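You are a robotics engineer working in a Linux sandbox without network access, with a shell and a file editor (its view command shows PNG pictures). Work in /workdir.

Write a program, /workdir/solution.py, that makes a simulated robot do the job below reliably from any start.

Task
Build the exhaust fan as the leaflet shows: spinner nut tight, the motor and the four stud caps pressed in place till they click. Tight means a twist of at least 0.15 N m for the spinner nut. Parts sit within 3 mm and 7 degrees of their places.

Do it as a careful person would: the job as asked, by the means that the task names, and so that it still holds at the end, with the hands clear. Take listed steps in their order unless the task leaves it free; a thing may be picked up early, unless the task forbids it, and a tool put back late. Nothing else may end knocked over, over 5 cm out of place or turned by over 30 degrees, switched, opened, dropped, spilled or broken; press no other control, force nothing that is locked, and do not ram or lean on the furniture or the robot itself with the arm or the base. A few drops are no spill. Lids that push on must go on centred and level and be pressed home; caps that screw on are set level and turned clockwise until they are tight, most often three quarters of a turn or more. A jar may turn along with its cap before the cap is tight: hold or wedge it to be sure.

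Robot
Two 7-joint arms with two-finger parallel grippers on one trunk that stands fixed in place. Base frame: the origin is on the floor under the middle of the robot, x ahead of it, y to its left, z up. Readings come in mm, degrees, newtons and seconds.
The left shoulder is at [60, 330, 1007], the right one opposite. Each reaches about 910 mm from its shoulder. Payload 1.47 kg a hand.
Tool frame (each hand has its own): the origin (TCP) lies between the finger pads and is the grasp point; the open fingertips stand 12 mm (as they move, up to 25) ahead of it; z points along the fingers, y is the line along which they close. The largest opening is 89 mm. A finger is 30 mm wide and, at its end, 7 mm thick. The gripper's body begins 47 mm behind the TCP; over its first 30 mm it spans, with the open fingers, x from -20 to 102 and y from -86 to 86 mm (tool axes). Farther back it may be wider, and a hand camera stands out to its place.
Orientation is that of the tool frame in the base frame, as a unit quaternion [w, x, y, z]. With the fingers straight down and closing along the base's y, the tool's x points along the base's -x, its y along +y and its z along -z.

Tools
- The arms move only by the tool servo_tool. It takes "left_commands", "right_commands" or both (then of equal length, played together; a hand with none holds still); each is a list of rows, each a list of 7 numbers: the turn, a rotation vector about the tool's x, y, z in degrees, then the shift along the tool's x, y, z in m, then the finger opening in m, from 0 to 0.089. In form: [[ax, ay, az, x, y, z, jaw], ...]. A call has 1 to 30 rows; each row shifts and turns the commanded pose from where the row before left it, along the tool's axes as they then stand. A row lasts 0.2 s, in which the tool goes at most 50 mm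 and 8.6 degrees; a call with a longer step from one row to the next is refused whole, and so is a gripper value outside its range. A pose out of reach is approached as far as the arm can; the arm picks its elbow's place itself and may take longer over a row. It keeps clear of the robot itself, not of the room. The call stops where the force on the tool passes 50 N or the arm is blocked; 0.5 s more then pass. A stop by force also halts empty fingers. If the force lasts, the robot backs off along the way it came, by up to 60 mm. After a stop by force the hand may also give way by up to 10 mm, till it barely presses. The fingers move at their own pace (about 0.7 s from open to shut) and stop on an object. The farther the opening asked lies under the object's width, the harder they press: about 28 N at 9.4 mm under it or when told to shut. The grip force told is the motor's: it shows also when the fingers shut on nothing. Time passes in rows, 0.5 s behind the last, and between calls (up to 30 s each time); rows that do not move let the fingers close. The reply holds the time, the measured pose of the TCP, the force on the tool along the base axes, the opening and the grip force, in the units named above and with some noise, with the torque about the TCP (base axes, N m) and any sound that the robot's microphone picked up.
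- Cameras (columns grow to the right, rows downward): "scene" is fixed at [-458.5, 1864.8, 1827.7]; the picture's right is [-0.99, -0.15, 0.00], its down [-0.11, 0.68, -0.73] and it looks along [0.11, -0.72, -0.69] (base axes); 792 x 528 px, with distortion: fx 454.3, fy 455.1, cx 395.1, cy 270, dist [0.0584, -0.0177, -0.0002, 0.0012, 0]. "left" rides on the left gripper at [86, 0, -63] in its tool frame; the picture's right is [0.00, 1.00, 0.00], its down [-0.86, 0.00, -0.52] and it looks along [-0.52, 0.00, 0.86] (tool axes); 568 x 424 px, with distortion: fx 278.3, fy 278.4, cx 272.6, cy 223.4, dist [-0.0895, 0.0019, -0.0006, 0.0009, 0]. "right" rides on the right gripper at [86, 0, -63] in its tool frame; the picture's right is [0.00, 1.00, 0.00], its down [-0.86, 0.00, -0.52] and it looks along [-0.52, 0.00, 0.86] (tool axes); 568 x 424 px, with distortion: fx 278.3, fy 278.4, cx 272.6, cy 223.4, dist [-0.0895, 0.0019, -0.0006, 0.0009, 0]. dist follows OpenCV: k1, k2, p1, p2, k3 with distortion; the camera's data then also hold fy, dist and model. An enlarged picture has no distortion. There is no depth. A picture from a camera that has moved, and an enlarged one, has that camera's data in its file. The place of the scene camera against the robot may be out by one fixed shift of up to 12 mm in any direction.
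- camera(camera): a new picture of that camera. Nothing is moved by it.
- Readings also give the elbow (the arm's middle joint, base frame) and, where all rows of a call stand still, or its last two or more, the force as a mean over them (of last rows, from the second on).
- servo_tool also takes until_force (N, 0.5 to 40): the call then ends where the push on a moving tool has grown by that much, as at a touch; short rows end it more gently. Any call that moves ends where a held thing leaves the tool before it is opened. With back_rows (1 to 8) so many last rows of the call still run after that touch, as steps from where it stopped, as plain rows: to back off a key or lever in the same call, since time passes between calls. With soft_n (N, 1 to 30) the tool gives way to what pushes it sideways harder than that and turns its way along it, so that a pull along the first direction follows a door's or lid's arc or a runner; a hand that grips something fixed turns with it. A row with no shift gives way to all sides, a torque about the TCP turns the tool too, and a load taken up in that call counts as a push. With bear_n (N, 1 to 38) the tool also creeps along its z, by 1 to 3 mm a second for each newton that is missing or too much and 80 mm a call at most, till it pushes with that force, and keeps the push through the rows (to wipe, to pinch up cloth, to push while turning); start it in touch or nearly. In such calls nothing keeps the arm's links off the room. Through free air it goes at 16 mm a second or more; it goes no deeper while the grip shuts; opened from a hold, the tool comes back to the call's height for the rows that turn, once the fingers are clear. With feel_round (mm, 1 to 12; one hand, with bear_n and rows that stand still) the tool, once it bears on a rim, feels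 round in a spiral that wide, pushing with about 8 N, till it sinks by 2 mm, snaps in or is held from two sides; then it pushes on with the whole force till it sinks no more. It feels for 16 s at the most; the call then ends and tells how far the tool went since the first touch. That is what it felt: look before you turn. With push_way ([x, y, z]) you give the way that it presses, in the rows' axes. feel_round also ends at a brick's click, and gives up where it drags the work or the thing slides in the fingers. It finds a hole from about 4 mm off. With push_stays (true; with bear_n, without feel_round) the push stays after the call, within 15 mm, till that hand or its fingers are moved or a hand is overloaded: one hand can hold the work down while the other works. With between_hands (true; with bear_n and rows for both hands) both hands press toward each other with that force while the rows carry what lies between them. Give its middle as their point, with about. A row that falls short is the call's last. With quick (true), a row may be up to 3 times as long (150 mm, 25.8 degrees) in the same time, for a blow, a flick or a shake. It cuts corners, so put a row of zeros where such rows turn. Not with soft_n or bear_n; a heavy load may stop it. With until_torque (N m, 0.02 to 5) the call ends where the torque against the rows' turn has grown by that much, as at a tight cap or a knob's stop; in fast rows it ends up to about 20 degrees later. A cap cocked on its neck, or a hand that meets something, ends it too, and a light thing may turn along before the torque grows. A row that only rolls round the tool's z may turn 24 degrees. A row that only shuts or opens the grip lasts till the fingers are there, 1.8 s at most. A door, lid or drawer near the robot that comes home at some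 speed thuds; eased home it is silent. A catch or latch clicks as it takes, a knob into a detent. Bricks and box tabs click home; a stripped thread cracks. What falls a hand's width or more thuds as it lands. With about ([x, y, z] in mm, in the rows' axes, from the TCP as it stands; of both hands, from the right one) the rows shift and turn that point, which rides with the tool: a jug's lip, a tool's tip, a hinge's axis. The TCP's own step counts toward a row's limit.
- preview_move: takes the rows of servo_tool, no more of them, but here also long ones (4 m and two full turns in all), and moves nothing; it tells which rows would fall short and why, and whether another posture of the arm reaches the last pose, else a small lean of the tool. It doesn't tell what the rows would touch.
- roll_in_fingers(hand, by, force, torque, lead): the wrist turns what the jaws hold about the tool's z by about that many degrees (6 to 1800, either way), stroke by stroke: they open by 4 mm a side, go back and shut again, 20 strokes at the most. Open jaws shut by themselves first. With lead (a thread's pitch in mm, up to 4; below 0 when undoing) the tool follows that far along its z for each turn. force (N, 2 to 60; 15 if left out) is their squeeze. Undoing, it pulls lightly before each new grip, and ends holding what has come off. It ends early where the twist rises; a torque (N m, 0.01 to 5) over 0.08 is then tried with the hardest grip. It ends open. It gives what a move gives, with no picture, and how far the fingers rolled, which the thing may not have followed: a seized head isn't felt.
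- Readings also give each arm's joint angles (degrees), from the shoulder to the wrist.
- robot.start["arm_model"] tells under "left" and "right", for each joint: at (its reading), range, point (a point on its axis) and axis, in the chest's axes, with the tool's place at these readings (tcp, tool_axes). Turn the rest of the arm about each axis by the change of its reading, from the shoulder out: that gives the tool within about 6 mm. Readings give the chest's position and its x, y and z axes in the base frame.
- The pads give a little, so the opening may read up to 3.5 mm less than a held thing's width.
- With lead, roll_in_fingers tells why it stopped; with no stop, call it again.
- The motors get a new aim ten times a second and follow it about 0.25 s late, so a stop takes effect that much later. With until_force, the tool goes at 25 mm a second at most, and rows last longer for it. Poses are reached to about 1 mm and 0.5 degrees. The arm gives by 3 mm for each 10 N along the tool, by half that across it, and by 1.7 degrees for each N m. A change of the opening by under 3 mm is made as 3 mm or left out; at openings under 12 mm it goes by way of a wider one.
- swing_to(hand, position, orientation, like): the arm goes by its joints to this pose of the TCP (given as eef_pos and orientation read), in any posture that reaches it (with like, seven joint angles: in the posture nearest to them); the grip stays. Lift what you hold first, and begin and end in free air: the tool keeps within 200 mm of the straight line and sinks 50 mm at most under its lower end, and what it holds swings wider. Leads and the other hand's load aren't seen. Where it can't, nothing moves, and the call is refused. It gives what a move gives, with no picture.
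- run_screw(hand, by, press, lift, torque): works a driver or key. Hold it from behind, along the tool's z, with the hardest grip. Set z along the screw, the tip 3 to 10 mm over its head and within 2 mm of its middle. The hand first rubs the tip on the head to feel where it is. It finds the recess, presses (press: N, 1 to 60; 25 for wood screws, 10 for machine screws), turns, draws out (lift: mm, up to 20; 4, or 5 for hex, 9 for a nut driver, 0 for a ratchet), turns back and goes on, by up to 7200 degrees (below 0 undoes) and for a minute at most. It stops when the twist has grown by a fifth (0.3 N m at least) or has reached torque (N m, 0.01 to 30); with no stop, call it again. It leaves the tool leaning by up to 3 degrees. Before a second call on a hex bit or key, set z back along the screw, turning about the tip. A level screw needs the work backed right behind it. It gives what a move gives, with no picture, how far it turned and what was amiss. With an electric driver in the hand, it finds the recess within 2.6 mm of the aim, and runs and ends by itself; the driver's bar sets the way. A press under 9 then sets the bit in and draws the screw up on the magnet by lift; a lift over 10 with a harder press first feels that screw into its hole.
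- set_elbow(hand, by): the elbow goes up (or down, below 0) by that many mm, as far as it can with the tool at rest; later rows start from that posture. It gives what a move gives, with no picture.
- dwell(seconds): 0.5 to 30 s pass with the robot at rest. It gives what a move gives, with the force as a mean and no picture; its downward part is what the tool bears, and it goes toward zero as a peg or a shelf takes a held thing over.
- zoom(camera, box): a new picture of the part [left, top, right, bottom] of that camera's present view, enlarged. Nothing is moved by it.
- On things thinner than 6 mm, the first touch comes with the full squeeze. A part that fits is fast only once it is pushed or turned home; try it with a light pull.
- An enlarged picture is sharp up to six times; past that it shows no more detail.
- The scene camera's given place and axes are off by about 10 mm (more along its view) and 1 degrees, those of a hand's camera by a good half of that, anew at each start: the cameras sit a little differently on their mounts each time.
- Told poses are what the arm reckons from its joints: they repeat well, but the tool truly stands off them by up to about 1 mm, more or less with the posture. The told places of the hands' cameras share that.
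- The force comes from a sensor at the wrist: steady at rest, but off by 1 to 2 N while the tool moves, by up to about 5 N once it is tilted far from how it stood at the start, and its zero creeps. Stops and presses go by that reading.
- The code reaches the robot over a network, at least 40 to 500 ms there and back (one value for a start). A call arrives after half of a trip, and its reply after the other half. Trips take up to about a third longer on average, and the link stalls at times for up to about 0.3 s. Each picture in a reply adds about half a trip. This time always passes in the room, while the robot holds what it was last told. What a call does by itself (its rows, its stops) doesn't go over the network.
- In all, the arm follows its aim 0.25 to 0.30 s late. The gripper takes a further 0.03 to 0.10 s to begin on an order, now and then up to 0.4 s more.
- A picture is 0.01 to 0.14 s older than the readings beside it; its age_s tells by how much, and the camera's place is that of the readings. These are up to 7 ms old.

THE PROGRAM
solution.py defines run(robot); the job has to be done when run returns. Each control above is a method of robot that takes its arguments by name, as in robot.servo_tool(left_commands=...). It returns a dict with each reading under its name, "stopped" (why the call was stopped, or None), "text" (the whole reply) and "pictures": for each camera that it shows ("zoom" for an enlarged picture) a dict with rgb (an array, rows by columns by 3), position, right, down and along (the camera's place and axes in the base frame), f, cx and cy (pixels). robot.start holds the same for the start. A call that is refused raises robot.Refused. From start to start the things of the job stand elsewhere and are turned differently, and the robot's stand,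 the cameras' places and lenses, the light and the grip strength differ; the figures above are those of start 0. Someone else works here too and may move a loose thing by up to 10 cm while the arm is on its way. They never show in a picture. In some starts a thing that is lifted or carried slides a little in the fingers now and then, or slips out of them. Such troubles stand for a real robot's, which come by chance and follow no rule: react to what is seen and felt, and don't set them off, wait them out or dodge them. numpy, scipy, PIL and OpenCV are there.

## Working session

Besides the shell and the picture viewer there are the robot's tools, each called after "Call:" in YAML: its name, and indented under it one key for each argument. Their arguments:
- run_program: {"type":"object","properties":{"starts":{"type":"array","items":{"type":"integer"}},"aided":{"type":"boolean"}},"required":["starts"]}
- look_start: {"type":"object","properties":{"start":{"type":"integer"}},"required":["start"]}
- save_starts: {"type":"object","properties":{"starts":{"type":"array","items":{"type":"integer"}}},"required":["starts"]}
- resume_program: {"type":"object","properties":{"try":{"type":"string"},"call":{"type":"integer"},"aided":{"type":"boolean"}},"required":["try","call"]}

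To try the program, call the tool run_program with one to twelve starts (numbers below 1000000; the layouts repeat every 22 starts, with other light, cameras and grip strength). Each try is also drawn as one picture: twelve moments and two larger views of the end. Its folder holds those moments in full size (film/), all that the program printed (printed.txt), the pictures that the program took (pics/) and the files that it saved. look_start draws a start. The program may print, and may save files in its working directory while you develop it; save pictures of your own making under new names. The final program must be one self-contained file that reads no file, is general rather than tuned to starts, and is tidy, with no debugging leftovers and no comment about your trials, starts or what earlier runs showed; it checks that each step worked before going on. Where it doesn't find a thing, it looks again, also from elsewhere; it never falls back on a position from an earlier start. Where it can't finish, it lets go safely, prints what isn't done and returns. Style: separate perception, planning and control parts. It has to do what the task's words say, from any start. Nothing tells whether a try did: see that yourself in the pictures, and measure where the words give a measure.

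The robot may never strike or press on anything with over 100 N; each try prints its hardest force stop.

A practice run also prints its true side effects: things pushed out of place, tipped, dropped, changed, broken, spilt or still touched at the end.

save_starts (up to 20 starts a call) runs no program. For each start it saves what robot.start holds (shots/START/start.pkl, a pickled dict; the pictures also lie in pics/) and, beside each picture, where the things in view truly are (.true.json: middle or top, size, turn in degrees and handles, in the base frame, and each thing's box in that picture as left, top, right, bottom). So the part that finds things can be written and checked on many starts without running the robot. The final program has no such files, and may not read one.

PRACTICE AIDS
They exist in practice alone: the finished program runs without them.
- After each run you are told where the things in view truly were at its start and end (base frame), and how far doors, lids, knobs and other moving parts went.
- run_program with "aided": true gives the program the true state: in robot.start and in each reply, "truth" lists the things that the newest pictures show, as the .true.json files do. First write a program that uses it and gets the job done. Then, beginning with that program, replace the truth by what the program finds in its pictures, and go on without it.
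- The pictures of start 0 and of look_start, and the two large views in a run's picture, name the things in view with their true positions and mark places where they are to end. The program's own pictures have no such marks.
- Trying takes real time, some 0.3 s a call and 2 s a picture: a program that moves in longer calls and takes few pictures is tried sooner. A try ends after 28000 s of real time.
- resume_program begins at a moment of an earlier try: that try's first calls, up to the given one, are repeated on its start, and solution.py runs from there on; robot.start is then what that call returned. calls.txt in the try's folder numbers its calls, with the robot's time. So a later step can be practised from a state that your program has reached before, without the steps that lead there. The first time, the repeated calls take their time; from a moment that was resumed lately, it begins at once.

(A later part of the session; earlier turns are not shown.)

```bash
cd /workdir; cat src/30_fit.py src/35_scene.py
```

```text
# ======================================================================================
# Perception: fitting shapes to pictures
# ======================================================================================

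EDGE_FLOOR = 3.0
TRUSTED_POINTS = 60
SWELL = 0.06
FINE_REACHES, WIDE_REACHES = (8, 5, 3, 2.5), (14, 10, 7, 5, 3, 2.5)
MOUNT_SLACK = np.array([8, 8, 8, 0.7, 0.7, 0.7])


class View:
    """An undistorted picture of a hand camera."""

    BINS = 8

    def __init__(self, picture, mount, gap):
        self.rgb = picture["rgb"]
        self.f = picture["f"]
        self.centre = np.array([picture["cx"], picture["cy"]])
        axes = Rotation.from_matrix(np.c_[picture["right"], picture["down"], picture["along"]])
        self.told = pose(picture["position"], axes=axes.as_matrix())
        self.mount = mount
        self.tool = self.told @ inverse(CAMERA_IN_TOOL)
        self.fingers = [Body(FINGER, self.tool @ pose(yaw=side) @ pose([0, gap / 2, tip_reach(gap)]))
                        for side in (0, 180)]
        self.size = np.array(self.rgb.shape[1::-1])
        self.image = cv2.GaussianBlur(np.float32(self.rgb), (0, 0), 0.8)
        self._maps = {}

    @property
    def camera(self):
        return self.told @ self.mount.error

    def project(self, points):
        local = carry(inverse(self.camera), points)
        return self.f * local[..., :2] / np.maximum(local[..., 2:], 1.0) + self.centre

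    def sight(self, pixels):
        slopes = (np.asarray(pixels, float) - self.centre) / self.f
        return np.concatenate([slopes, np.ones(slopes.shape[:-1] + (1,))], axis=-1) @ self.camera[:3, :3].T

    def on_level(self, pixels, z):
        """Where the sight lines through pixels meet the level z."""
        eye, sight = self.camera[:3, 3], self.sight(pixels)
        return eye + sight * (z - eye[2]) / np.minimum(sight[..., 2:], -1e-3)

    def scale_at(self, point):
        """Pixels per millimetre at a point."""
        return self.f / max(carry(inverse(self.camera), point)[2], 1.0)

    def inside(self, pixels, margin=3):
        return np.all((pixels >= margin) & (pixels <= self.size - 1 - margin), axis=-1)

    def may_hide(self, body, points):
        corners = body.corners
        near, far = self.project(corners), self.project(points)
        apart = (near.min(axis=0) > far.max(axis=0)).any() or (near.max(axis=0) < far.min(axis=0)).any()
        return not apart and corners[:, 2].max() > points[:, 2].min()

    def cover(self, bodies):
        """The pixels that bodies take up."""
        mask = np.zeros(self.size[::-1], np.uint8)
        for body in bodies:
            corners = self.project(carry(body.pose, body.shape.triangles))
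            for triangle in np.int32(np.clip(corners, -4000, 4000) * 8):
                cv2.fillConvexPoly(mask, triangle, 1, shift=3)
        return mask

    @cached_property
    def warmth(self):
        """The log of red over blue, which shadows hardly change."""
        return np.log((self.image[..., 0] + 4) / (self.image[..., 2] + 4))

    def shows(self, colour):
        """The pixels of a colour, given as a range of warmth against the table's."""
        low, high = np.add(colour, self.mount.wood_warmth)
        return (self.warmth > low) & (self.warmth < high)

    def sample(self, image, pixels):
        u, v = np.clip(np.round(pixels), 0, self.size - 1).astype(int).T
        return image[v, u]

    def edge_maps(self, shrink):
        """How clearly an edge runs through each pixel, for each direction of its normal."""
        if shrink not in self._maps:
            image = cv2.resize(self.image, None, fx=1 / shrink, fy=1 / shrink, interpolation=cv2.INTER_AREA)
            dx, dy = (cv2.Sobel(image, cv2.CV_32F, *order, scale=1 / 8) for order in ((1, 0), (0, 1)))
            xx, xy, yy = (dx * dx).mean(axis=2), (dx * dy).mean(axis=2), (dy * dy).mean(axis=2)
            strength = np.sqrt(xx + yy)
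            floor = max(1.5, 3.0 * float(np.median(strength)))
            clear = strength ** 2 / (strength ** 2 + floor ** 2)
            maps = []
            for angle in np.arange(self.BINS) * 2 * np.pi / self.BINS:
                along = ((xx - yy) * np.cos(angle) + 2 * xy * np.sin(angle)) / (xx + yy + 1e-6)
                agree = clear * np.clip(along, 0, 1) ** 2
                maps.append(cv2.GaussianBlur(np.float32(agree), (0, 0), 0.7))
            self._maps[shrink] = np.array(maps)
        return self._maps[shrink]

    def profiles(self, pixels, normals, reach):
        """The colour change along each normal, at half-pixel steps out to `reach`; it counts more in the dark."""
        steps = np.arange(-reach - 0.5, reach + 0.6, 0.5)
        tangents = normals @ [[0, 1], [-1, 0]]
        lines = 0
        for side in (-1.5, 0.0, 1.5):
            at = np.float32((pixels + side * tangents)[:, None] + normals[:, None] * steps[:, None])
            lines = lines + cv2.remap(self.image, at[..., 0], at[..., 1], cv2.INTER_LINEAR,
                                      borderMode=cv2.BORDER_REPLICATE) / 3
        gain = np.sqrt(150 / np.clip(lines.mean(axis=(1, 2)) + 10, 30, 150))
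        return steps[1:-1], np.sqrt(((lines[:, 2:] - lines[:, :-2]) ** 2).mean(axis=2)) * gain[:, None]


class Mount:
    """How a camera truly sits on its hand, against the place that the robot tells, and its colour cast."""

    def __init__(self):
        self.error = np.eye(4)
        self.wood_warmth = None


class Body:
    """A shape at a pose. `slack` is how far it may be from there: three shifts, then three turns.

    The slack's axes are those of the base, turned about the vertical by `heading`.
    """

    def __init__(self, shape, place, slack=None, heading=0.0):
        self.shape, self.pose, self.prior = shape, place, place
        self.support = 0.0
        self.stiffness = None
        if slack is not None:
            axes = np.kron(np.eye(2), rotation(UP * heading))
            self.stiffness = axes @ np.diag(np.power(slack, -2.0)) @ axes.T

    @property
    def corners(self):
        return carry(self.pose, self.shape.corners)


class Outline:
    """The edge points of a body that show in a view; of a dark body, a rough outline holds only the silhouette."""

    def __init__(self, view, body, others=(), rough=False):
        self.view, self.body = view, body
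        place, eye = body.pose, view.camera[:3, 3]
        index = body.shape.shown(carry(inverse(place), eye))
        points = carry(place, body.shape.points[index])
        keep = view.inside(view.project(points))
        index, points = index[keep], points[keep]
        for other in {id(b): b for b in (body, *others, *view.fingers)}.values():
            if len(points) and view.may_hide(other, points):
                back = inverse(other.pose)
                keep = ~other.shape.hides(carry(back, eye), carry(back, points))
                index, points = index[keep], points[keep]
        self.index = index
        self.update()
        if rough and body.shape.dark and len(index):
            cover = view.cover([body])
            sides = [view.sample(cover, self.pixels + reach * self.normals) for reach in (-2.5, 2.5)]
            self.index = index[sides[0] != sides[1]]
            self.update()

    def update(self):
        place, shape = self.body.pose, self.body.shape
        self.points = carry(place, shape.points[self.index])
        self.pixels = self.view.project(self.points)
        run = self.view.project(self.points + 0.1 * shape.tangents[self.index] @ place[:3, :3].T) - self.pixels
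        self.normals = unit(run) @ [[0, 1], [-1, 0]]

    def match(self, reach):
        """Offsets along the normals to the nearest clear edges of the picture, with weights."""
        steps, change = self.view.profiles(self.pixels, self.normals, reach)
        middle = change[:, 1:-1]
        peaks = (middle >= change[:, :-2]) & (middle > change[:, 2:])
        clear = middle ** 2 / (middle ** 2 + EDGE_FLOOR ** 2)
        merit = peaks * clear * middle ** 0.25 * np.exp(-2 * (steps[1:-1] / reach) ** 2)
        best, rows = merit.argmax(axis=1), np.arange(len(merit))
        low, top, high = (change[rows, best + k] for k in range(3))
        fine = 0.25 * (high - low) / np.maximum(2 * top - low - high, 1e-6)
        return steps[best + 1] + np.clip(fine, -0.3, 0.3), (clear * peaks)[rows, best]

    def support(self):
        """The share of the points that lie on clear edges."""
        if not len(self.index):
            return 0.0
        offsets, clear = self.match(FINE_REACHES[-1])
        return (clear * (np.abs(offsets) < 1.5)).sum() / max(len(clear), 20)

    def pull(self):
        """How far each point's pixel goes along its normal for a shift of the point in space."""
        camera = self.view.camera
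        local = carry(inverse(camera), self.points)
        slope = np.c_[self.normals, -(self.normals * local[:, :2]).sum(axis=1) / local[:, 2]]
        return (slope * self.view.f / local[:, 2:]) @ camera[:3, :3].T

    def swell(self):
        """How far each pixel goes along its normal when blur and glare make the body look larger."""
        outward = unit(self.pixels - self.pixels.mean(axis=0))
        return (outward * self.normals).sum(axis=1) * SWELL * self.view.scale_at(self.points.mean(axis=0))


def nudged(place, step):
    return pose(place[:3, 3] + step[:3], axes=rotation(step[3:]) @ place[:3, :3])


def departure(place, start):
    return np.r_[place[:3, 3] - start[:3, 3], rotation_vector(place[:3, :3] @ start[:3, :3].T)]


def refine(sights, reaches=FINE_REACHES, mount=None):
    """Moves the bodies with slack (and the camera's mount) till their edges lie on those of the pictures.

    `sights` holds (view, bodies to fit, bodies that may hide them).
    """
    bodies = list({id(b): b for _, fitted, _ in sights for b in fitted}.values())
    free = [b for b in bodies if b.stiffness is not None]
    column = {id(b): 6 * i for i, b in enumerate(free)}
    stiffness = block_diag(*[b.stiffness for b in free], *([np.diag(MOUNT_SLACK ** -2.0)] if mount else []))
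    for reach in reaches:
        outlines = [Outline(view, body, [b for b in (*fitted, *hiding) if b is not body], rough=reach > 3)
                    for view, fitted, hiding in sights for body in fitted]
        outlines = [o for o in outlines if len(o.index) > 5]
        for _ in range(3):
            off = [departure(b.pose, b.prior) for b in free]
            off = np.concatenate(off + ([departure(mount.error, np.eye(4))] if mount else []))
            normal, target = stiffness.copy(), -stiffness @ off
            tally = {id(b): np.zeros(2) for b in bodies}
            for outline in outlines:
                outline.update()
                view, body = outline.view, outline.body
                offsets, clear = outline.match(reach)
                tally[id(body)] += (clear * (np.abs(offsets) < 1.5)).sum(), len(clear)
                weights = clear / (1 + (offsets / (0.3 * reach)) ** 2) ** 2
                weights *= min(1.0, TRUSTED_POINTS / len(weights))
                pull, rows = outline.pull(), np.zeros((len(offsets), len(off)))
                if id(body) in column:
                    arm, at = outline.points - body.pose[:3, 3], column[id(body)]
                    rows[:, at:at + 6] = np.c_[pull, np.radians(np.cross(arm, pull))]
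                if mount:
                    arm, axes = outline.points - view.camera[:3, 3], view.told[:3, :3]
                    rows[:, -6:] = -np.c_[pull @ axes, np.radians(np.cross(arm, pull) @ axes)]
                swell = outline.swell()
                shared = rows.T @ (weights * swell) / (weights @ swell ** 2 + 1)
                normal += rows.T @ (rows * weights[:, None]) - np.outer(shared, rows.T @ (weights * swell))
                target += rows.T @ (weights * offsets) - shared * (weights * swell @ offsets)
            step = np.linalg.solve(normal, target)
            for body in free:
                body.pose = nudged(body.pose, step[column[id(body)]:][:6])
            if mount:
                mount.error = nudged(mount.error, step[-6:])
    for body in bodies:
        found, total = tally[id(body)]
        body.support = found / max(total, 20)


def best_shift(outlines, radius, shrink):
    """The shift in the picture, within `radius` pixels, that puts outlines on the most edges."""
    span = int(np.ceil(radius / shrink))
    padded = np.pad(outlines[0].view.edge_maps(shrink), ((0, 0), (span, span + 1), (span, span + 1)))
    pixels, normals = np.vstack([o.pixels for o in outlines]), np.vstack([o.normals for o in outlines])
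    every = max(1, len(pixels) // 300)
    cells = np.round((pixels[::every] + 0.5) / shrink - 0.5).astype(int)
    bins = np.round(np.arctan2(normals[::every, 1], normals[::every, 0]) / np.pi * View.BINS).astype(int)
    score = np.zeros((2 * span + 1,) * 2, np.float32)
    for (u, v), k in zip(cells, bins % View.BINS):
        score += padded[k, v:v + 2 * span + 1, u:u + 2 * span + 1]
    grid = np.arange(-span, span + 1)
    score *= grid[:, None] ** 2 + grid ** 2 <= span ** 2
    v, u = np.unravel_index(score.argmax(), score.shape)
    return score[v, u] / max(len(cells), 20), np.array([u - span, v - span]) * float(shrink)


def slid(view, place, middle, shift):
    """A pose slid along the level so that its point `middle` moves by `shift` in the picture."""
    return shifted(place, view.on_level(view.project(middle) + shift, middle[2]) - middle)


def best_matches(view, bodies, radius, hiding=(), tries=3, reaches=FINE_REACHES, grain=0.5):
    """Slides each body up to `radius` onto the picture's edges, in steps of `grain`, and refines the most promising.

    Gives those, the best first.
    """
    for body in bodies:
        centre = body.corners.mean(axis=0)
        scale = view.scale_at(centre)
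        outline = Outline(view, body, hiding, rough=True)
        if len(outline.index) > 15:
            shrink = int(np.clip(round(scale * grain), 1, 8 * grain))
            body.support, shift = best_shift([outline], radius * scale, shrink)
            body.pose = slid(view, body.pose, centre, shift)
    promising = sorted(bodies, key=lambda body: -body.support)[:tries]
    for body in promising:
        refine([(view, [body], hiding)], reaches)
    return sorted(promising, key=lambda body: -body.support)


def register(view, body, radius, variants=(np.eye(4),), hiding=()):
    """Fits a body that may lie up to `radius` from its pose, starting from each variant of that pose."""
    centre = body.shape.corners.mean(axis=0)
    guesses = [copy(body) for _ in variants]
    for guess, variant in zip(guesses, variants):
        guess.pose = body.pose @ pose(centre) @ variant @ pose(-centre)
    return best_matches(view, guesses, radius, hiding)[0]


def variations(turns=(0,), lifts=(0,), pitches=(0,), axis=(0, 1, 0)):
    return [pose(UP * lift, axes=rotation(np.multiply(axis, pitch)) @ rotation(UP * turn))
            for turn in turns for lift in lifts for pitch in pitches]


def calibrate(views):
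    """Finds the camera's mount from pictures of the fingers; tells whether they then fit."""
    view, mount = views[0], views[0].mount
    guesses = []
    for depth in np.arange(-27, 28, 3):
        mount.error = pose(UP * depth)
        scale = view.scale_at(carry(view.tool, UP * 10))
        score, shift = best_shift([Outline(view, finger, rough=True) for finger in view.fingers], 20 * scale, 2)
        guesses.append((score, pose([*(-shift / scale), depth])))
    results = []
    for _, mount.error in sorted(guesses, key=lambda guess: -guess[0])[:4]:
        refine([(v, v.fingers, []) for v in views], WIDE_REACHES, mount)
        results.append((np.mean([finger.support for v in views for finger in v.fingers]), mount.error))
    support, mount.error = max(results, key=lambda result: result[0])
    return support > 0.5


# ======================================================================================
# Perception: what is known of the scene, and close looks at it
# ======================================================================================

GOOD_FIT, FAIR_FIT = 0.5, 0.35
SPINNING = (HUB, GUARD)     # parts that can turn about their axis in the fingers, where that shows
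USUAL_TABLE = 740.0         # where the first look expects the table's top, which is then measured


class Setback(Exception):
    """Something is not as expected; the job takes stock and goes on from what it then sees."""


class Chart:
    """Where bare table and trays were seen."""

    STEP = 4.0
    TRAY_FLOOR, TRAY_RIM = 4.0, 14.0
    CELLS = np.stack(np.meshgrid(np.arange(360, 960, STEP), np.arange(-640, 780, STEP), indexing="ij"), axis=-1)

    def __init__(self):
        self.bare, self.blue = np.zeros((2, *self.CELLS.shape[:2]), np.uint8)
        self.trays = []

    def add(self, view, table):
        clear = cv2.dilate(view.cover(view.fingers), np.ones((9, 9))) == 0
        for seen, colour, z in ((self.bare, WOOD, table), (self.blue, BLUE, table + 10)):
            pixels = view.project(np.insert(self.CELLS.reshape(-1, 2), 2, z, axis=1))
            found = view.sample(view.shows(colour) & clear, pixels) & view.inside(pixels)
            seen |= cv2.medianBlur(np.uint8(found).reshape(seen.shape), 3)
        count, labels = cv2.connectedComponents(self.blue)
        patches = [self.CELLS[labels == label] for label in range(1, count)]
        self.trays = [cv2.boxPoints(cv2.minAreaRect(np.float32(patch))) for patch in patches if len(patch) > 700]

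    def rims(self, table):
        outlines = [tray - inset * unit(tray - tray.mean(axis=0)) for tray in self.trays for inset in (2, 6, 10)]
        sides = [np.linspace(a, b, 110) for line in outlines for a, b in zip(line, np.roll(line, 1, axis=0))]
        return np.insert(np.vstack([np.zeros((0, 2)), *sides]), 2, table + self.TRAY_RIM, axis=1)

    def floor_at(self, point):
        spot = float(point[0]), float(point[1])
        return self.TRAY_FLOOR * any(cv2.pointPolygonTest(tray, spot, False) > 0 for tray in self.trays)

    def on_table(self, point):
        top = cv2.morphologyEx(self.bare | self.blue, cv2.MORPH_OPEN, np.ones((11, 11)))
        outline = cv2.convexHull(np.float32(self.CELLS[top > 0])) if top.any() else None
        return outline is not None and cv2.pointPolygonTest(outline, (float(point[0]), float(point[1])), False) > 0

    def free_spots(self):
        """Rows of x, y and the radius of bare table around them."""
        room = cv2.distanceTransform(np.pad(self.bare, 1), cv2.DIST_L2, 5)[1:-1, 1:-1] * self.STEP
        return np.c_[self.CELLS[room > 0], room[room > 0]]


class Part:
    """A part that lies loose or, once it has a socket, rides on its host; `local` is its pose there."""

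    def __init__(self, kind, place):
        self.kind, self.shape = kind, kind.shape
        self.host = self.socket = None
        self.local = place
        self.checked = False        # seen in its place
        self.fast = False           # clicked or tight
        self.efforts = 0            # how often it was pressed or turned
        self.faulty = False         # given up on

    @property
    def pose(self):
        return self.local if self.host is None else self.host.pose @ self.local

    @property
    def position(self):
        return self.pose[:3, 3]

    @property
    def corners(self):
        return carry(self.pose, self.shape.corners)

    @property
    def middle(self):
        return carry(self.pose, self.shape.cloud.mean(axis=0))

    def come_loose(self, place):
        self.host, self.socket, self.local = None, None, place
        self.checked = self.fast = self.faulty = False
        self.efforts = 0


class Scene:
    def __init__(self):
        self.parts = []
        self.table = USUAL_TABLE
        self.chart = Chart()

    @property
    def frame(self):
        return self.first(FRAME)

    def first(self, kind):
        return next((part for part in self.parts if part.kind is kind), None)

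    def occupant(self, socket):
        return next((part for part in self.parts if part.socket is socket), None)

    def loose(self, kind):
        return [part for part in self.parts if part.kind is kind and part.socket is None]

    def fitted(self, kind):
        return [part for part in self.parts if part.kind is kind and part.socket]

    def missing(self):
        """The kinds of which not all parts are known."""
        needed = [socket.kind for socket in SOCKETS]
        return [kind for kind in dict.fromkeys(needed)
                if sum(part.kind is kind for part in self.parts) < needed.count(kind)]

    def knows(self, point, kinds):
        """Whether a loose part of one of the kinds is known to lie at a point."""
        return any(flat_distance(point, part.middle) < 12 for kind in kinds for part in self.loose(kind))

    def forget_loose(self):
        self.parts = [part for part in self.parts if part.kind is FRAME or part.socket]
        self.chart = Chart()

    def note(self, part, body, least=GOOD_FIT):
        """Takes over where a part was seen. The fan moves as a whole, and only the hub turns in it."""
        if body.support < least:
            raise Setback(f"the {part.kind.name} is not seen where it should be")
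        if part.host is None and part.kind is not FRAME:
            part.local = body.pose
            return
        if part.kind in (FRAME, HUB):
            part.local = part.local @ pose(yaw=yaw_of(body.pose) - yaw_of(part.pose))
        self.frame.local = shifted(self.frame.local, (body.pose[:3, 3] - part.position) * [1, 1, part.kind is FRAME])
        self.table = self.frame.position[2]

    def others(self, *left_out):
        return [part for part in self.parts if part not in left_out]

    def surfaces(self, *left_out):
        return np.vstack([carry(part.pose, part.shape.cloud) for part in self.others(*left_out)])

    def obstacles(self, *left_out):
        return np.vstack([self.chart.rims(self.table), self.surfaces(*left_out)])

    def floor_at(self, point):
        return self.table + self.chart.floor_at(point)

    def landing(self, view, pixel, height):
        """Where a point seen at a pixel lies if it is `height` over whatever is under it."""
        surfaces = self.surfaces()
        for z in np.arange(self.table + 90, self.table - 1, -2.0):
            point = view.on_level(pixel, z + height)
            ground = nearby(surfaces, point, 4)[:, 2].max(initial=self.floor_at(point))
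            if z <= ground + 1:
                break
        return view.on_level(pixel, ground + height if z > ground - 3 else z + height)


def sight_frame(hand, frame, hiding):
    body = Body(frame.shape, frame.pose, (8, 8, 3, 0.3, 0.3, 5))
    return register(hand.look(body.corners, 10), body, 8, variations((-4, -2, 0, 2, 4)), hiding)


def sight_loose(hand, part, hiding, radius):
    """Fits a part that lies within `radius` of its known pose."""
    body = Body(part.shape, part.pose, (radius, radius, 3, 1.5, 1.5, 8))
    view = hand.look(body.corners, 0.7 * radius)
    turns = (-6, -3, 0, 3, 6) if part.kind.symmetry else (0,)
    return register(view, body, radius, variations(turns, (-5, -2.5, 0, 2.5, 5)), hiding)


def sight_closely(hand, part, hiding):
    body = Body(part.shape, part.pose, (1.5, 1.5, 0.5, 1, 1, 2))
    return register(hand.look(body.corners, 4), body, 2, hiding=hiding)


def sight_held(hand, part, hold):
    """Fits the part in the fingers, where it may have slid down, tipped and turned."""
    corners = carry(hand.pose @ inverse(hold), part.shape.corners)
    view = hand.look(np.vstack([corners, corners - UP * 8]), 3)
    place = view.tool @ inverse(hold)
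    body = Body(part.shape, place, (1.0, 0.5, 4, 1.5, 4, 4 if part.kind in SPINNING else 1.5), heading_of(view.tool))
    body = register(view, body, 3, variations(lifts=(-10, -7.5, -5, -2.5, 0), pitches=(-6, 0, 6), axis=hold[:3, 1]))
    return register(view, body, 1, variations(np.arange(-15, 16, 1.5))) if part.kind in SPINNING else body


def follow_vanes(view, scene):
    """Turns the hub's known pose to where its vanes show."""
    hub, vanes = scene.first(HUB), scene.fitted(VANE)
    clear = view.cover([*scene.loose(VANE), *scene.loose(NUT), *view.fingers]) == 0
    points = np.vstack([carry(vane.local, VANE.shape.cloud) for vane in vanes])
    orange, turns, shares = view.shows(ORANGE), np.arange(-36, 36, 0.5), []
    for turn in turns:
        pixels = view.project(carry(hub.pose @ pose(yaw=turn), points))
        seen = view.inside(pixels) & view.sample(clear, pixels)
        shares.append(view.sample(orange, pixels)[seen].sum() / (seen.sum() + 5))
    hub.local = hub.local @ pose(yaw=turns[np.convolve(shares, np.hanning(13), "same").argmax()])


def fit_host(view, host, scene):
    """Fits a part of the fan that takes another; the hub may have turned and tipped on its shaft."""
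    tip, twist, turns = 0.3, 1.5, (0,)
    if host.kind is HUB:
        tip, twist, turns = 1.5, 10, range(-32, 37, 4)
        if scene.fitted(VANE):
            follow_vanes(view, scene)
            twist, turns = (6, range(-8, 9, 4)) if len(scene.fitted(VANE)) < 5 else (0.1, (0,))
    body = Body(host.shape, host.pose, (3, 3, 0.7, tip, tip, twist))
    return register(view, body, 5, variations(turns, (-1.5, 0, 1.5)), scene.others(host))


def fit_seated(view, part, hiding):
    """Fits a part that is somewhere on its way into its socket."""
    body = Body(part.shape, part.pose, (1, 1, 6, 4, 4, 5))
    lifts, droops = np.arange(0, part.socket.entry, 2.5), (0, 5) if part.kind is VANE else (0,)
    return register(view, body, 2, variations(lifts=lifts, pitches=droops), hiding)
```

```bash
cd /workdir; cat src/40_survey.py src/50_plan.py
```

```text
# ======================================================================================
# Perception: finding things from above
# ======================================================================================

FACING = -90.0              # of a part's alike sides, the one nearest to this yaw counts as its front
SURE_STANDING, SURE_TUMBLED, LIKELY = 0.67, 0.75, 0.58     # merits
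FARTHEST = 880.0            # how far from a shoulder things are looked for
MOST_RIDDLES = 6            # that are worked out for each missing kind at a time


@dataclass
class Riddle:
    """A close look at a patch that may be a part of some kinds, and how well a standing one fits there."""

    view: View
    point: np.ndarray
    kinds: list
    merit: float


def in_reach(points):
    away = [np.hypot(*np.moveaxis(points[..., :2] - shoulder[:2], -1, 0)) for shoulder in SHOULDERS.values()]
    return np.min(away, axis=0) < FARTHEST


def measure_wood(view, table):
    """Sets the camera's colour cast from the commonest warmth, which is the table's."""
    pixels = np.moveaxis(np.indices(view.size[::-1])[::-1], 0, -1)
    counts, edges = np.histogram(view.warmth[in_reach(view.on_level(pixels, table))], np.arange(-0.5, 1.5, 0.02))
    view.mount.wood_warmth = edges[np.convolve(counts, np.ones(5), "same").argmax()] + 0.01


def facing(kind, place, yaw=FACING):
    if lean_of(place) > 45:
        return place
    return min((place @ turn for turn in kind.alike), key=lambda p: abs(wrap(yaw_of(p) - yaw)))


def search_frame(view, table):
    """The best fit of the frame anywhere in a wide view."""
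    middle = view.on_level(view.centre, table)
    guesses = [Body(FRAME.shape, pose(middle + UP * lift, yaw), (200, 200, 10, 0.5, 0.5, 10))
               for yaw in range(0, 90, 5) for lift in (-10, 0, 10)]
    return best_matches(view, guesses, 220, tries=4)[0]


def emblem(kind):
    """What shows of a part in its colour."""
    return KNOB if kind is GUARD else kind.shape


def may_be(kind, area):
    """Whether a patch of an area (mm2) can be a part of a kind."""
    size = np.prod(np.ptp(emblem(kind).corners[:, :2], axis=0))
    return size / 5 < area < size * 2 + 400


def unexplained(view, colour, scene, radius):
    """Areas and places of the patches of a colour, near the view's middle, that no known part accounts for."""
    middle = view.on_level(view.centre, scene.table)
    scale = view.scale_at(middle)
    known = [Body(emblem(part.kind), part.pose) if part.socket else part
             for part in scene.others(scene.frame) if part.kind.colour is colour or not part.socket]
    disc = cv2.getStructuringElement(cv2.MORPH_ELLIPSE, (2 * int(3.5 * scale) + 1,) * 2)
    mask = np.uint8(view.shows(colour)) & ~cv2.dilate(view.cover([*known, *view.fingers]), disc)
    brightness, patches = view.image.mean(axis=2), []
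    for layer in (mask, mask & (brightness < 0.8 * np.median(brightness)))[:1 + (colour is GREY)]:
        _, _, stats, pixels = cv2.connectedComponentsWithStats(cv2.morphologyEx(layer, cv2.MORPH_OPEN, disc))
        for area, point in zip(stats[1:, 4] / scale ** 2, view.on_level(pixels[1:], scene.table + 15)):
            if not any(flat_distance(point, other) < 4 and size < 2 * area for size, other in patches):
                patches.append((area, point))
    return [(area, point) for area, point in sorted(patches, key=lambda patch: -patch[0])
            if flat_distance(point, middle) < radius and in_reach(point) and scene.chart.on_table(point)]


def fit_turn(view, kind, place):
    """Fits a part near a pose, at any turn about its axis: first in coarse turns, then in fine ones."""
    middle = pose(emblem(kind).cloud.mean(axis=0))
    radius, step = 6 + np.ptp(emblem(kind).corners[:, 0]) / 5, 2.0 if kind is GUARD else 12.0
    turns = np.arange(0, kind.symmetry or 1, step)
    for _ in range(2 if kind.symmetry else 1):
        guesses = [Body(kind.shape, place @ middle @ pose(yaw=turn) @ inverse(middle), (15, 15, 3, 3, 3, 15))
                   for turn in turns]
        body = best_matches(view, guesses, radius, tries=2, reaches=WIDE_REACHES)[0]
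        turns = yaw_of(inverse(place) @ body.pose) + np.linspace(-0.75, 0.75, 13) * step
    return body


def fit_upright(view, kind, pixel, scene):
    middle = emblem(kind).cloud.mean(axis=0)
    return [fit_turn(view, kind, pose(scene.landing(view, pixel, middle[2]) - middle))]


def fit_tumbled(view, kind, pixel, scene):
    """The best fits of a part around a pixel, out of all the ways it may lie."""
    ground, guesses = scene.landing(view, pixel, 8)[2] - 8, []
    sway = 0.1 if kind is CAP else 15
    for lean in kind.leans:
        headings = np.linspace(0, 360, max(1, round(24 * np.sin(np.radians(lean)))), endpoint=False)
        for heading, turn in product(headings, range(0, kind.symmetry or 1, 15)):
            lying = pose(axes=rotation(direction(heading) * lean)) @ pose(yaw=turn)
            lying = lying @ pose(-emblem(kind).cloud.mean(axis=0))
            middle = view.on_level(pixel, ground - carry(lying, kind.shape.corners)[:, 2].min())
            guesses.append(Body(emblem(kind), shifted(lying, middle), (15, 15, 8, sway, sway, 15)))
    size = np.ptp(emblem(kind).corners[:, 0])
    bodies = best_matches(view, guesses, 6 + size / 3, (), 20, (20, *WIDE_REACHES), max(0.5, size / 60))
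    return [fit_turn(view, kind, body.pose) for body in bodies[:3]] if kind is GUARD else bodies


def colour_share(view, kind, body):
    """How much of a body's pixels have its colour, leaving out glare."""
    cover = cv2.erode(view.cover([Body(emblem(kind), body.pose)]), np.ones((5, 5))) > 0
    cover &= (view.cover(view.fingers) == 0) & (view.image.max(axis=2) < 240)
    return (view.shows(kind.colour) & cover).sum() / max(cover.sum(), 50)


def shows_bore(view, place):
    """Whether the end of a cap that is taken for its top has a hole."""
    hole, ring = (view.sample(view.image, view.project(carry(place, circle(radius, CAP.height)))).mean()
                  for radius in (1.2, 4.8))
    return hole < 0.6 * ring


def identify(view, pixel, kinds, scene, fit):
    """The merit and the part that fit best around a pixel; a part that would have to float or sink counts less."""
    supports, answers = cKDTree(scene.surfaces()), []
    for kind in kinds:
        for body in fit(view, kind, pixel, scene):
            points = carry(body.pose, kind.shape.cloud)
            over_floor = points[:, 2].min() - scene.floor_at(points.mean(axis=0))
            gap = min(over_floor, supports.query(points)[0].min())
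            colour = min(1.0, colour_share(view, kind, body) / (0.7 if kind is CAP else 0.85))
            edges = (body.support + Outline(view, body, rough=True).support()) / 2
            sight = view.sight(pixel)
            place = shifted(body.pose, sight / sight[2] * max(0.0, -over_floor))
            answers.append((edges * colour ** 2 / (1 + (gap / 10) ** 2), kind, place))
    merit, kind, place = max(answers, key=lambda answer: answer[0])
    if kind is CAP and not 45 < lean_of(place) < 135:
        other_end = place @ pose(UP * CAP.height, axes=rotation([180, 0, 0]))
        upright, inverted = sorted((place, other_end), key=lean_of)
        place = inverted if shows_bore(view, upright) else upright
    return merit, Part(kind, facing(kind, place))


def solve_riddles(riddles, scene):
    """The merits and the missing parts that, fallen anyhow, may explain the looks at no standing part."""
    answers = []
    for kind in scene.missing():
        looks = [riddle for riddle in riddles if kind in riddle.kinds and not scene.knows(riddle.point, riddle.kinds)]
        for riddle in sorted(looks, key=lambda look: -look.merit)[:MOST_RIDDLES]:
            answers.append(identify(riddle.view, riddle.view.project(riddle.point), [kind], scene, fit_tumbled))
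    return answers


def adopt(answers, scene, least):
    """Takes the best answers of at least some merit for the missing parts."""
    for merit, part in sorted(answers, key=lambda answer: -answer[0]):
        alike = [kind for kind in {socket.kind for socket in SOCKETS} if kind.colour is part.kind.colour]
        if merit > least and part.kind in scene.missing() and not scene.knows(part.middle, alike):
            scene.parts.append(part)


# ======================================================================================
# Planning
# ======================================================================================

EASY_STRETCH, FULL_STRETCH = 612.0, 634.0
FULL_ROLL, FULL_TILT = 145.0, 56.0
UPRIGHT_REACH = 692.0       # how far from the left shoulder the fan's axis may be
FINGER_PLAY = 12.0          # how much wider than a part the fingers open


def wrist_roll(side, tool):
    """How far the wrist has to roll from the middle of its range."""
    return wrap(heading_of(tool) - bearing(tool[:3, 3] - SHOULDERS[side]))


def stretch(side, tool):
    """The distance from shoulder to wrist that a tool pose asks for."""
    x, y, z = carry(inverse(tool), SHOULDERS[side])
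    return np.hypot(np.hypot(x, y) - 76, z + 247)


def viewpoint(point, distance, heading, tilt):
    """The tool pose from which the camera looks straight at a point."""
    axes = attitude(heading, tilt)
    return pose(point - axes @ carry(CAMERA_IN_TOOL, UP * distance), axes=axes)


def fingertip_pose(grip, turn, tilt, ahead):
    """The tool's pose in the part's frame, with the middle of the fingertips `ahead` of the grip's centre."""
    tip = pose([grip.centre, 0, grip.floor + FINGER_HALF_WIDTH * np.sin(np.radians(tilt))], axes=attitude(turn, tilt))
    return shifted(tip, ahead * direction(turn)) @ pose(-UP * tip_reach(grip.width))


def grasp_pose(grip, turn, tilt):
    return fingertip_pose(grip, turn, tilt, 4 * np.sin(np.radians(tilt)))


def thumb_pose(thumb, turn, tilt):
    """Tilted fingers press with their lowest corner."""
    return fingertip_pose(thumb, turn, tilt, FINGER_HALF_WIDTH * np.cos(np.radians(tilt)) if tilt else 0.0)


def clearance(tool, shut, opened, points):
    """How far points stay from the gripper while its fingers go between two openings."""
    if not len(points):
        return np.inf
    x, y, z = carry(inverse(tool), points).T
    side, back = np.abs(y), z - max(tip_reach(shut), tip_reach(opened))
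    gaps = [np.maximum.reduce([np.abs(x) - half_width, shut / 2 - side, side - opened / 2 - thickness, back + start])
            for half_width, thickness, start in ((FINGER_HALF_WIDTH, 7, 0), (7.8, 14, 8), (16, 30, 38))]
    gaps += [np.maximum.reduce([x - 110, rear - x, side - 86, z + start]) for rear, start in ((-20, 47), (-55, 77))]
    return float(np.min(gaps))


def lowest_point(tool, width):
    """The height of the gripper's lowest point while its fingers work on something of a width."""
    outer = (width + FINGER_PLAY) / 2 + 7
    hull = [*product((-FINGER_HALF_WIDTH, FINGER_HALF_WIDTH), (-outer, outer), [tip_reach(width)]),
            *product((-20, 110), (-86, 86), [-47]), *product([-55], (-86, 86), [-77])]
    return carry(tool, hull)[:, 2].min()


def reach_cost(side, tool):
    length, roll = stretch(side, shifted(tool, UP * 20)), abs(wrist_roll(side, tool))
    if length > FULL_STRETCH or roll > FULL_ROLL:
        return np.inf
    return max(0.0, length - EASY_STRETCH) / 12 + (roll / 110) ** 2


def pose_cost(side, tool, width, obstacles, floor):
    """How awkward it is to work the fingers at a tool pose; infinite where it can't be done."""
    room = lowest_point(tool, width) - floor + 1
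    if room < 0.2 or tilt_of(tool) > FULL_TILT or not np.isfinite(reach_cost(side, tool)):
        return np.inf
    room = min(room, clearance(tool, width, width + FINGER_PLAY, obstacles))
    return reach_cost(side, tool) + max(0.0, 4 - room) / 2 if room > 0.2 else np.inf


@dataclass(frozen=True)
class Transfer:
    """How one hand takes a part to a goal; `hold` is the tool's pose in the part's frame."""

    cost: float
    side: str
    width: float
    hold: np.ndarray
    goal: np.ndarray
    righting: bool = False      # the part is let go leaning, to fall upright


@lru_cache(maxsize=None)
def holds_of(kind):
    """The grips, tool poses and costs that don't meet the part itself."""
    holds = []
    for grip in kind.grips:
        for turn, tilt in product(grip.turns, range(0, grip.steepest + 1, 5)):
            hold = grasp_pose(grip, turn, tilt)
            if clearance(hold, grip.width + 2, grip.width + FINGER_PLAY, kind.shape.cloud) > 0.5:
                holds.append((grip, hold, grip.flaw + tilt / 15))
    return holds


@lru_cache(maxsize=None)
def pinches_of(kind):
    """The widths, tool poses and costs of the pinches, from all sides, that don't meet the part itself."""
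    holds = []
    for pinch, swing, turn, aside, depth in product(kind.pinches, range(0, 360, 15), (0, 180),
                                                    range(-12, 13, 6), (3, 6, 10)):
        hold = pose(pinch.middle, axes=rotation(pinch.turn) @ rotation([0, swing, 0]))
        hold = hold @ pose([aside, 0, depth - tip_reach(pinch.width)], turn)
        if clearance(hold, pinch.width + 2, pinch.width + FINGER_PLAY, kind.shape.cloud) > 0.5:
            holds += [(pinch.width, alike @ hold, abs(aside) / 10 + 6 / depth) for alike in kind.alike]
    return holds


def surroundings(kind, place, obstacles):
    """The obstacles near a part at a place, and the height of its lowest point."""
    floor = carry(place, kind.shape.corners)[:, 2].min()
    return nearby(obstacles[obstacles[:, 2] > floor], place[:3, 3], 190), floor


def hold_costs(side, kind, place, obstacles):
    """The cost of each hold (rows) from each of the part's alike sides (columns) at a place."""
    around = surroundings(kind, place, obstacles)
    return np.array([[pose_cost(side, place @ turn @ hold, grip.width, *around) for turn in kind.alike]
                     for grip, hold, _ in holds_of(kind)])


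def best_transfer(side, kind, taking, leaving, goal):
    """The cheapest hold for both ends. A part that isn't round rather keeps the way it faces."""
    turned_over = 3.0 * (kind.symmetry > 0) * (1 - np.eye(len(kind.alike)))
    own = np.array([cost for _, _, cost in holds_of(kind)])
    costs = own[:, None, None] + taking[:, :, None] + leaving[:, None, :] + turned_over
    index, first, last = np.unravel_index(costs.argmin(), costs.shape)
    grip, hold, _ = holds_of(kind)[index]
    return Transfer(costs.min(), side, grip.width, kind.alike[first] @ hold,
                    goal @ kind.alike[last] @ inverse(kind.alike[first]))


def socket_pose(scene, socket):
    return scene.first(socket.host).pose @ socket.place


def parking_places(scene, kind, obstacles, spare):
    """Poses on bare table in easy reach of both hands, if possible with `spare` mm of it around the part."""
    centre = kind.shape.corners.mean(axis=0) * [1, 1, 0]
    radius = np.hypot(*(kind.shape.corners - centre)[:, :2].T).max()
    spots = scene.chart.free_spots()
    spots = spots[spots[:, 2] > 0.75 * radius]
    if not len(spots):
        return []
    away = np.max([np.hypot(*(spots[:, :2] - shoulder[:2]).T) for shoulder in SHOULDERS.values()], axis=0)
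    merit = np.minimum(spots[:, 2], radius + spare) - np.maximum(away - 650, 0) / 2 - away / 50
    for spot in spots[np.argsort(-merit)]:
        if not len(nearby(obstacles, spot, radius + 8)):
            return [pose([*spot[:2], scene.table], yaw) @ pose(-centre)
                    for yaw in (range(-180, 180, 30) if kind.symmetry else (0,))]
    return []


def plan_route(scene, part, socket):
    """The part's next move: by the left hand to its socket, or by the right to a parking place."""
    kind, obstacles, start = part.kind, scene.obstacles(part), settled(part.pose)
    goal = socket_pose(scene, socket)
    leaving = hold_costs("left", kind, shifted(goal, UP * socket.release), obstacles)
    leaving[[tilt_of(hold) > socket.steepest + 1 for _, hold, _ in holds_of(kind)]] = np.inf
    direct = best_transfer("left", kind, hold_costs("left", kind, start, obstacles), leaving, goal)
    options = [(direct.cost, direct)]
    if direct.cost > 5:
        taking = hold_costs("right", kind, start, obstacles)
        for place in parking_places(scene, kind, obstacles, 15):
            fetch = best_transfer("right", kind, taking, hold_costs("right", kind, place, obstacles), place)
            if np.isfinite(fetch.cost):
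                parked = hold_costs("left", kind, fetch.goal @ kind.rest[0], obstacles)
                options.append((fetch.cost + best_transfer("left", kind, parked, leaving, goal).cost + 2, fetch))
    cost, transfer = min(options, key=lambda option: option[0])
    return transfer if np.isfinite(cost) else None


def plan_righting(scene, part, _socket):
    """The move that brings a fallen or wedged part onto bare table, as nearly upright as a hand can turn it."""
    kind, obstacles = part.kind, scene.obstacles(part)
    places = parking_places(scene, kind, obstacles, 40)
    if not places:
        return None
    spot = carry(places[0], kind.shape.corners).mean(axis=0)
    around, picks = surroundings(kind, part.pose, obstacles), []
    for side, (width, hold, flaw) in product(SHOULDERS, pinches_of(kind)):
        tool = part.pose @ hold
        cost = flaw + tilt_of(tool) / 15 + pose_cost(side, tool, width, *around)
        for tilt in range(-25, 56, 5) if np.isfinite(cost) else ():
            lean = lean_of(attitude(0, tilt) @ hold[:3, :3].T)
            picks.append((cost + abs(tilt) / 15 + (lean / 20) ** 2, side, width, hold, tilt))
    around, options = (nearby(obstacles, spot, 190), scene.table), []
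    for cost, side, width, hold, tilt in sorted(picks, key=lambda pick: pick[0])[:300]:
        for roll in range(-90, 91, 45):
            tool = pose(axes=attitude(bearing(spot - SHOULDERS[side]) + roll, tilt))
            corners = carry(tool @ inverse(hold), kind.shape.corners)
            fall = max(0.0, corners[:, 2].min() - lowest_point(tool, width) + 2)
            tool = shifted(tool, [*(spot - corners.mean(axis=0))[:2], scene.table + fall - corners[:, 2].min()])
            total = cost + fall / 3 + pose_cost(side, tool, width, *around)
            options.append(Transfer(total, side, width, hold, tool @ inverse(hold), True))
    return min((option for option in options if np.isfinite(option.cost)), key=lambda o: o.cost, default=None)


def choose_part(scene, socket):
    """The loose part to bring to a socket and its next move: first one that lies in the fan, else the nearest."""
    parts = sorted(scene.loose(socket.kind), key=lambda part: flat_distance(part.position, SHOULDERS["left"]))
    astray = [part for part in parts if flat_distance(part.position, scene.frame.position) < RING_RADIUS + 15]
    for group, plan in product((astray, parts), (plan_route, plan_righting)):
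        for part in group:
            transfer = plan(scene, part, socket)
            if transfer:
                return part, transfer
    raise Setback(f"no way to take the {socket.kind.name}" if parts else f"no loose {socket.kind.name} is seen")


def hovering(part, transfer, height):
    """The tool pose on the way to a grasp from which the fingers are `height` over the part."""
    tool = settled(part.pose) @ transfer.hold
    way = UP - tool[2, 1] * tool[:3, 1]
    return shifted(tool, way / way[2] * (part.corners[:, 2].max() + height - lowest_point(tool, transfer.width)))


def plan_thumb(scene, part):
    """The tool pose at which the fingertips touch a fitted part from above."""
    thumb, obstacles = part.socket.thumb, nearby(scene.obstacles(part), part.position, 190)
    options = []
    for turn, heading, tilt in product(part.kind.alike, thumb.turns, range(0, thumb.steepest + 1, 5)):
        tool = level(part.pose) @ turn @ thumb_pose(thumb, heading, tilt)
        room = clearance(shifted(tool, UP * 2), thumb.width, thumb.width, obstacles)
        options.append((reach_cost("left", tool) + tilt / 10 + (0 if room > 0.5 else 100), tool))
    return min(options, key=lambda option: option[0])[1]


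def travel_level(start, target, hanging, radius, obstacles):
    """The lowest height at which the TCP may cross, with `hanging` mm below it out to `radius`."""
    way = (target - start)[:2]
    share = np.clip((obstacles[:, :2] - start[:2]) @ way / max(way @ way, 1e-6), 0, 1)
    aside = np.hypot(*(obstacles[:, :2] - start[:2] - share[:, None] * way).T)
    return max(obstacles[aside < radius + 12, 2].max(initial=0) + hanging + 12,
               obstacles[aside < 160, 2].max(initial=0) + 20)


def peek_offset(kind, tool):
    """A step aside after which the held part no longer hides its socket from the camera."""
    if kind in (GUARD, CAP):
        return np.zeros(3)
    across = direction(heading_of(tool) + 90)
    inward = -np.sign(across @ (tool[:3, 3] - SHOULDERS["left"]))
    return inward * across * 38 if kind is VANE else -direction(heading_of(tool)) * 30


def entry_attitude(kind, hold):
    """A vane that droops in the fingers goes on drooping: levelling it would lower the fingers onto the hub."""
    droop = np.clip(np.degrees(np.arcsin(hold[0, 2])), 0, 3.5) if kind is VANE else 0.0
    return pose(axes=rotation([0, droop, 0]))


def socket_surroundings(host, socket):
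    if socket.kind is CAP:
        return carry(host.pose @ socket.place, oblong(35, 35, 0))
    return carry(host.pose, oblong(42, 42, 8)) if socket.kind is MOTOR else host.corners


def inspection_pose(point):
    heading = bearing(point - SHOULDERS["left"])
    poses = [viewpoint(point, 170, heading, tilt) for tilt in range(0, 50, 5)]
    return next((tool for tool in poses if stretch("left", tool) < FULL_STRETCH - 6), poses[-1])


def plan_drag(scene):
    """The tool pose on the frame's ring and the shift that bring the fan within the left hand's upright reach."""
    frame = scene.frame
    toward = (SHOULDERS["left"] - frame.position) * [1, 1, 0]
    away = np.linalg.norm(toward)
    if away <= UPRIGHT_REACH:
        return None
    wanted = np.clip(away - 40, UPRIGHT_REACH - 14, UPRIGHT_REACH - 4)
    fan = [part for part in scene.parts if part is frame or part.socket]
    others = cKDTree(scene.obstacles(*fan)[:, :2])
    outline = carry(frame.pose, frame.shape.cloud)[:, :2]
    options = []
    for swerve in range(-40, 41, 5):
        way = direction(bearing(toward) + swerve)
        ahead = toward @ way
        length = ahead - np.sqrt(ahead ** 2 - away ** 2 + wanted ** 2)
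        room = min(others.query(outline + way[:2] * length * share)[0].min() for share in (0.5, 1))
        options.append((length + 2 * max(0.0, 8 - room), way, length))
    _, way, length = min(options, key=lambda option: option[0])
    tool = pose(frame.position + way * RING_RADIUS + UP * 57, axes=attitude(bearing(-way) + 90))
    return tool, way * length
```

```bash
cd /workdir; cat src/60_control.py
```

```text
# ======================================================================================
# Control: one hand and its camera
# ======================================================================================

FINEST_SCALE = 9.0          # pixels per millimetre


class Hand:
    """An arm, its gripper and its camera. Its poses are in the frame of its own pictures."""

    def __init__(self, robot, side):
        self.robot, self.side = robot, side
        self.reply = robot.start
        self.lens = robot.start["pictures"][side]
        self.mount = Mount()
        self.offset = np.zeros(3)
        self.aim = None                     # what the next rows count from, if not the measured pose
        self.clicks = 0
        self.opening = min(self.gap, FULL_OPENING)
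        self.roll_sign = np.sign(robot.start["arm_model"][side]["axis"][6][2])
        self.rest = pose([660, 1.08 * SHOULDERS[side][1], 960], axes=attitude(0, 20))

    def reading(self, name):
        return np.array(self.reply[f"{self.side}_{name}"], float)

    @property
    def pose(self):
        axes = Rotation.from_quat(np.roll(self.reading("orientation"), -1)).as_matrix()
        return pose(self.reading("eef_pos") + self.offset, axes=axes)

    @property
    def position(self):
        return self.pose[:3, 3]

    @property
    def gap(self):
        return float(self.reading("finger_gap"))

    @property
    def roll(self):
        """The wrist's roll, not wrapped."""
        joint = self.roll_sign * self.reading("joint angles")[6]
        return joint + wrap(wrist_roll(self.side, self.pose) - joint)

    def rows_to(self, target, step, keep_roll):
        """Rows along a straight line, turning the way that keeps the wrist inside its range."""
        start = self.pose if self.aim is None else self.aim
        turn = wrap(heading_of(target) - heading_of(start))
        if not keep_roll:
            turn += 360 * round((wrist_roll(self.side, target) - self.roll - turn) / 360)
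        lean = rotation_vector(start[:3, :3].T @ rotation(-UP * turn) @ target[:3, :3])
        way = target[:3, 3] - start[:3, 3]
        count = int(np.ceil(max(np.linalg.norm(way) / step, (abs(turn) + np.linalg.norm(lean)) / 8, 1)))
        stations = [pose(start[:3, 3] + way * s, axes=rotation(UP * turn * s) @ start[:3, :3] @ rotation(lean * s))
                    for s in np.linspace(0, 1, count + 1)]
        steps = [inverse(a) @ b for a, b in zip(stations, stations[1:])]
        return [self.row(s[:3, 3], rotation_vector(s)) for s in steps]

    def row(self, shift=(0, 0, 0), turn=(0, 0, 0)):
        return [float(value) for value in (*turn, *np.divide(shift, 1000), self.opening / 1000)]

    def play(self, rows, **options):
        """Plays rows; tells whether they ran to their end."""
        for first in range(0, len(rows), 30):
            self.reply = self.robot.servo_tool(**{f"{self.side}_commands": rows[first:first + 30]}, **options)
            self.clicks += any(line.startswith("heard") and ("snap" in line or "click" in line)
                               for line in self.reply["text"].splitlines())
            if self.reply["stopped"]:
                self.aim = None
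                return False
        return True

    def move(self, target, step=40.0, opening=None, keep_roll=False, guard=None):
        """Goes to a pose; with `guard` (N), no farther than to a touch of that force.

        A small miss is half jitter, so the next move makes up for only half of it.
        """
        if opening is not None:
            self.opening = min(opening, FULL_OPENING)
        for _ in range(2):
            if not self.play(self.rows_to(target, step, keep_roll), **({"until_force": guard} if guard else {})):
                break
            miss = departure(self.pose, target)
            distance = np.linalg.norm(miss[:3])
            if distance < 2.5:
                self.aim = nudged(target, miss / 2) if distance < 1 else target if guard else None
                return True
            self.aim = None
        return False

    def go(self, target, step=40.0, opening=None, keep_roll=False):
        """A move through free air that has to arrive."""
        self.move(target, step, opening, keep_roll)
        if self.reply["stopped"] or np.linalg.norm(self.position - target[:3, 3]) > 10:
            raise Setback(f"the {self.side} hand did not get there: {self.reply['stopped'] or 'out of reach'}")

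    def swing_to_rest(self):
        """Goes to the rest in the posture with the elbow straight up, where it stays off the furniture."""
        x, y, z = self.position
        if abs(y) > abs(SHOULDERS[self.side][1]):
            self.move(pose([max(x, 400), 0.75 * SHOULDERS[self.side][1], z], axes=self.pose[:3, :3]), keep_roll=True)
        self.aim = None
        orientation = np.roll(Rotation.from_matrix(self.rest[:3, :3]).as_quat(), 1)
        try:
            self.reply = self.robot.swing_to(hand=self.side, position=self.rest[:3, 3].tolist(),
                                             orientation=orientation.tolist(), like=ELBOW_UP)
        except self.robot.Refused:
            self.move(pose(self.rest[:3, 3], axes=self.pose[:3, :3]), keep_roll=True)
            self.move(self.rest)
            self.reply = self.robot.set_elbow(hand=self.side, by=100)

    def lift(self, height, step=10.0):
        return self.move(shifted(self.pose, UP * height), step, keep_roll=True)

    def press(self, force):
        """Presses straight down with a force and lets up again.

        The arm gives way about its shoulder, so the aim swings about the shoulder too.
        """
        start, shoulder = self.pose, SHOULDERS[self.side]
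        outward = start[:3, 3] - shoulder
        axis = unit(np.cross(UP, outward))

        def aim(depth):
            turn = rotation(axis * np.degrees(depth / np.linalg.norm(outward)))
            return pose(shoulder, axes=turn) @ pose(-shoulder) @ start

        stages = [(10 + 1.4 * force, {"until_force": min(force, 40)})]
        if force > 40:
            stages.insert(0, (3 + force - 40, {}))
        for depth, options in stages:
            if not self.play(self.rows_to(aim(depth), 2.4, True), **options):
                break
            self.aim = aim(depth)

    def screw_down(self, torque, pitch):
        """Turns what the fingers hold onto its thread; tells whether the twist rose to the torque."""
        self.play([self.row()] * 3, bear_n=3)
        self.play([self.row(turn=(0, 0, 10))] * 9, bear_n=4, until_torque=0.1)
        self.play([self.row()] * 3, bear_n=1)
        for _ in range(5):
            self.reply = self.robot.roll_in_fingers(hand=self.side, by=720, force=20, torque=torque, lead=pitch)
            self.aim, self.opening = None, self.gap
            if self.reply["stopped"] or "stopped" in self.reply["text"]:
                return "torque asked" in self.reply["text"]
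        return False

    def ease(self):
        """Takes the aim back to where the tool stands, so that the arm no longer pushes."""
        if self.aim is not None and np.linalg.norm(self.aim[:3, 3] - self.position) > 1:
            self.move(self.pose, step=5, keep_roll=True)

    def grip(self, opening):
        self.opening = min(opening, FULL_OPENING)
        self.play([self.row()])
        return self.gap

    def look(self, points=None, margin=0.0):
        """An enlarged picture that covers the points with a margin (mm), or the camera's whole field."""
        size = np.array(self.lens["rgb"].shape[1::-1])
        low, high = np.zeros(2), size
        if points is not None:
            local = carry(inverse(self.pose @ CAMERA_IN_TOOL @ self.mount.error), points)
            local[:, 2] = np.maximum(local[:, 2], 20.0)
            slopes = np.clip(local[:, :2] / local[:, 2:], -1.3, 1.3)
            slopes *= 1 + self.lens.get("dist", [0])[0] * (slopes ** 2).sum(axis=1, keepdims=True)
            pixels = self.lens["f"] * slopes + [self.lens["cx"], self.lens["cy"]]
            ends = np.clip([pixels.min(axis=0), pixels.max(axis=0)], 0, size)
            half = (ends[1] - ends[0]) / 2 + margin * self.lens["f"] / local[:, 2].mean()
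            zoom = min(6.0, FINEST_SCALE * local[:, 2].mean() / self.lens["f"])
            half = size * np.clip((half / size).max(), 0.5 / zoom, 0.5)
            middle = np.clip(ends.mean(axis=0), half, size - half)
            low, high = middle - half, middle + half
        reply = self.robot.zoom(camera=self.side, box=[int(round(edge)) for edge in (*low, *high)])
        view = View(reply["pictures"]["zoom"], self.mount, self.gap)
        self.offset = view.tool[:3, 3] - self.reading("eef_pos")
        return view
```

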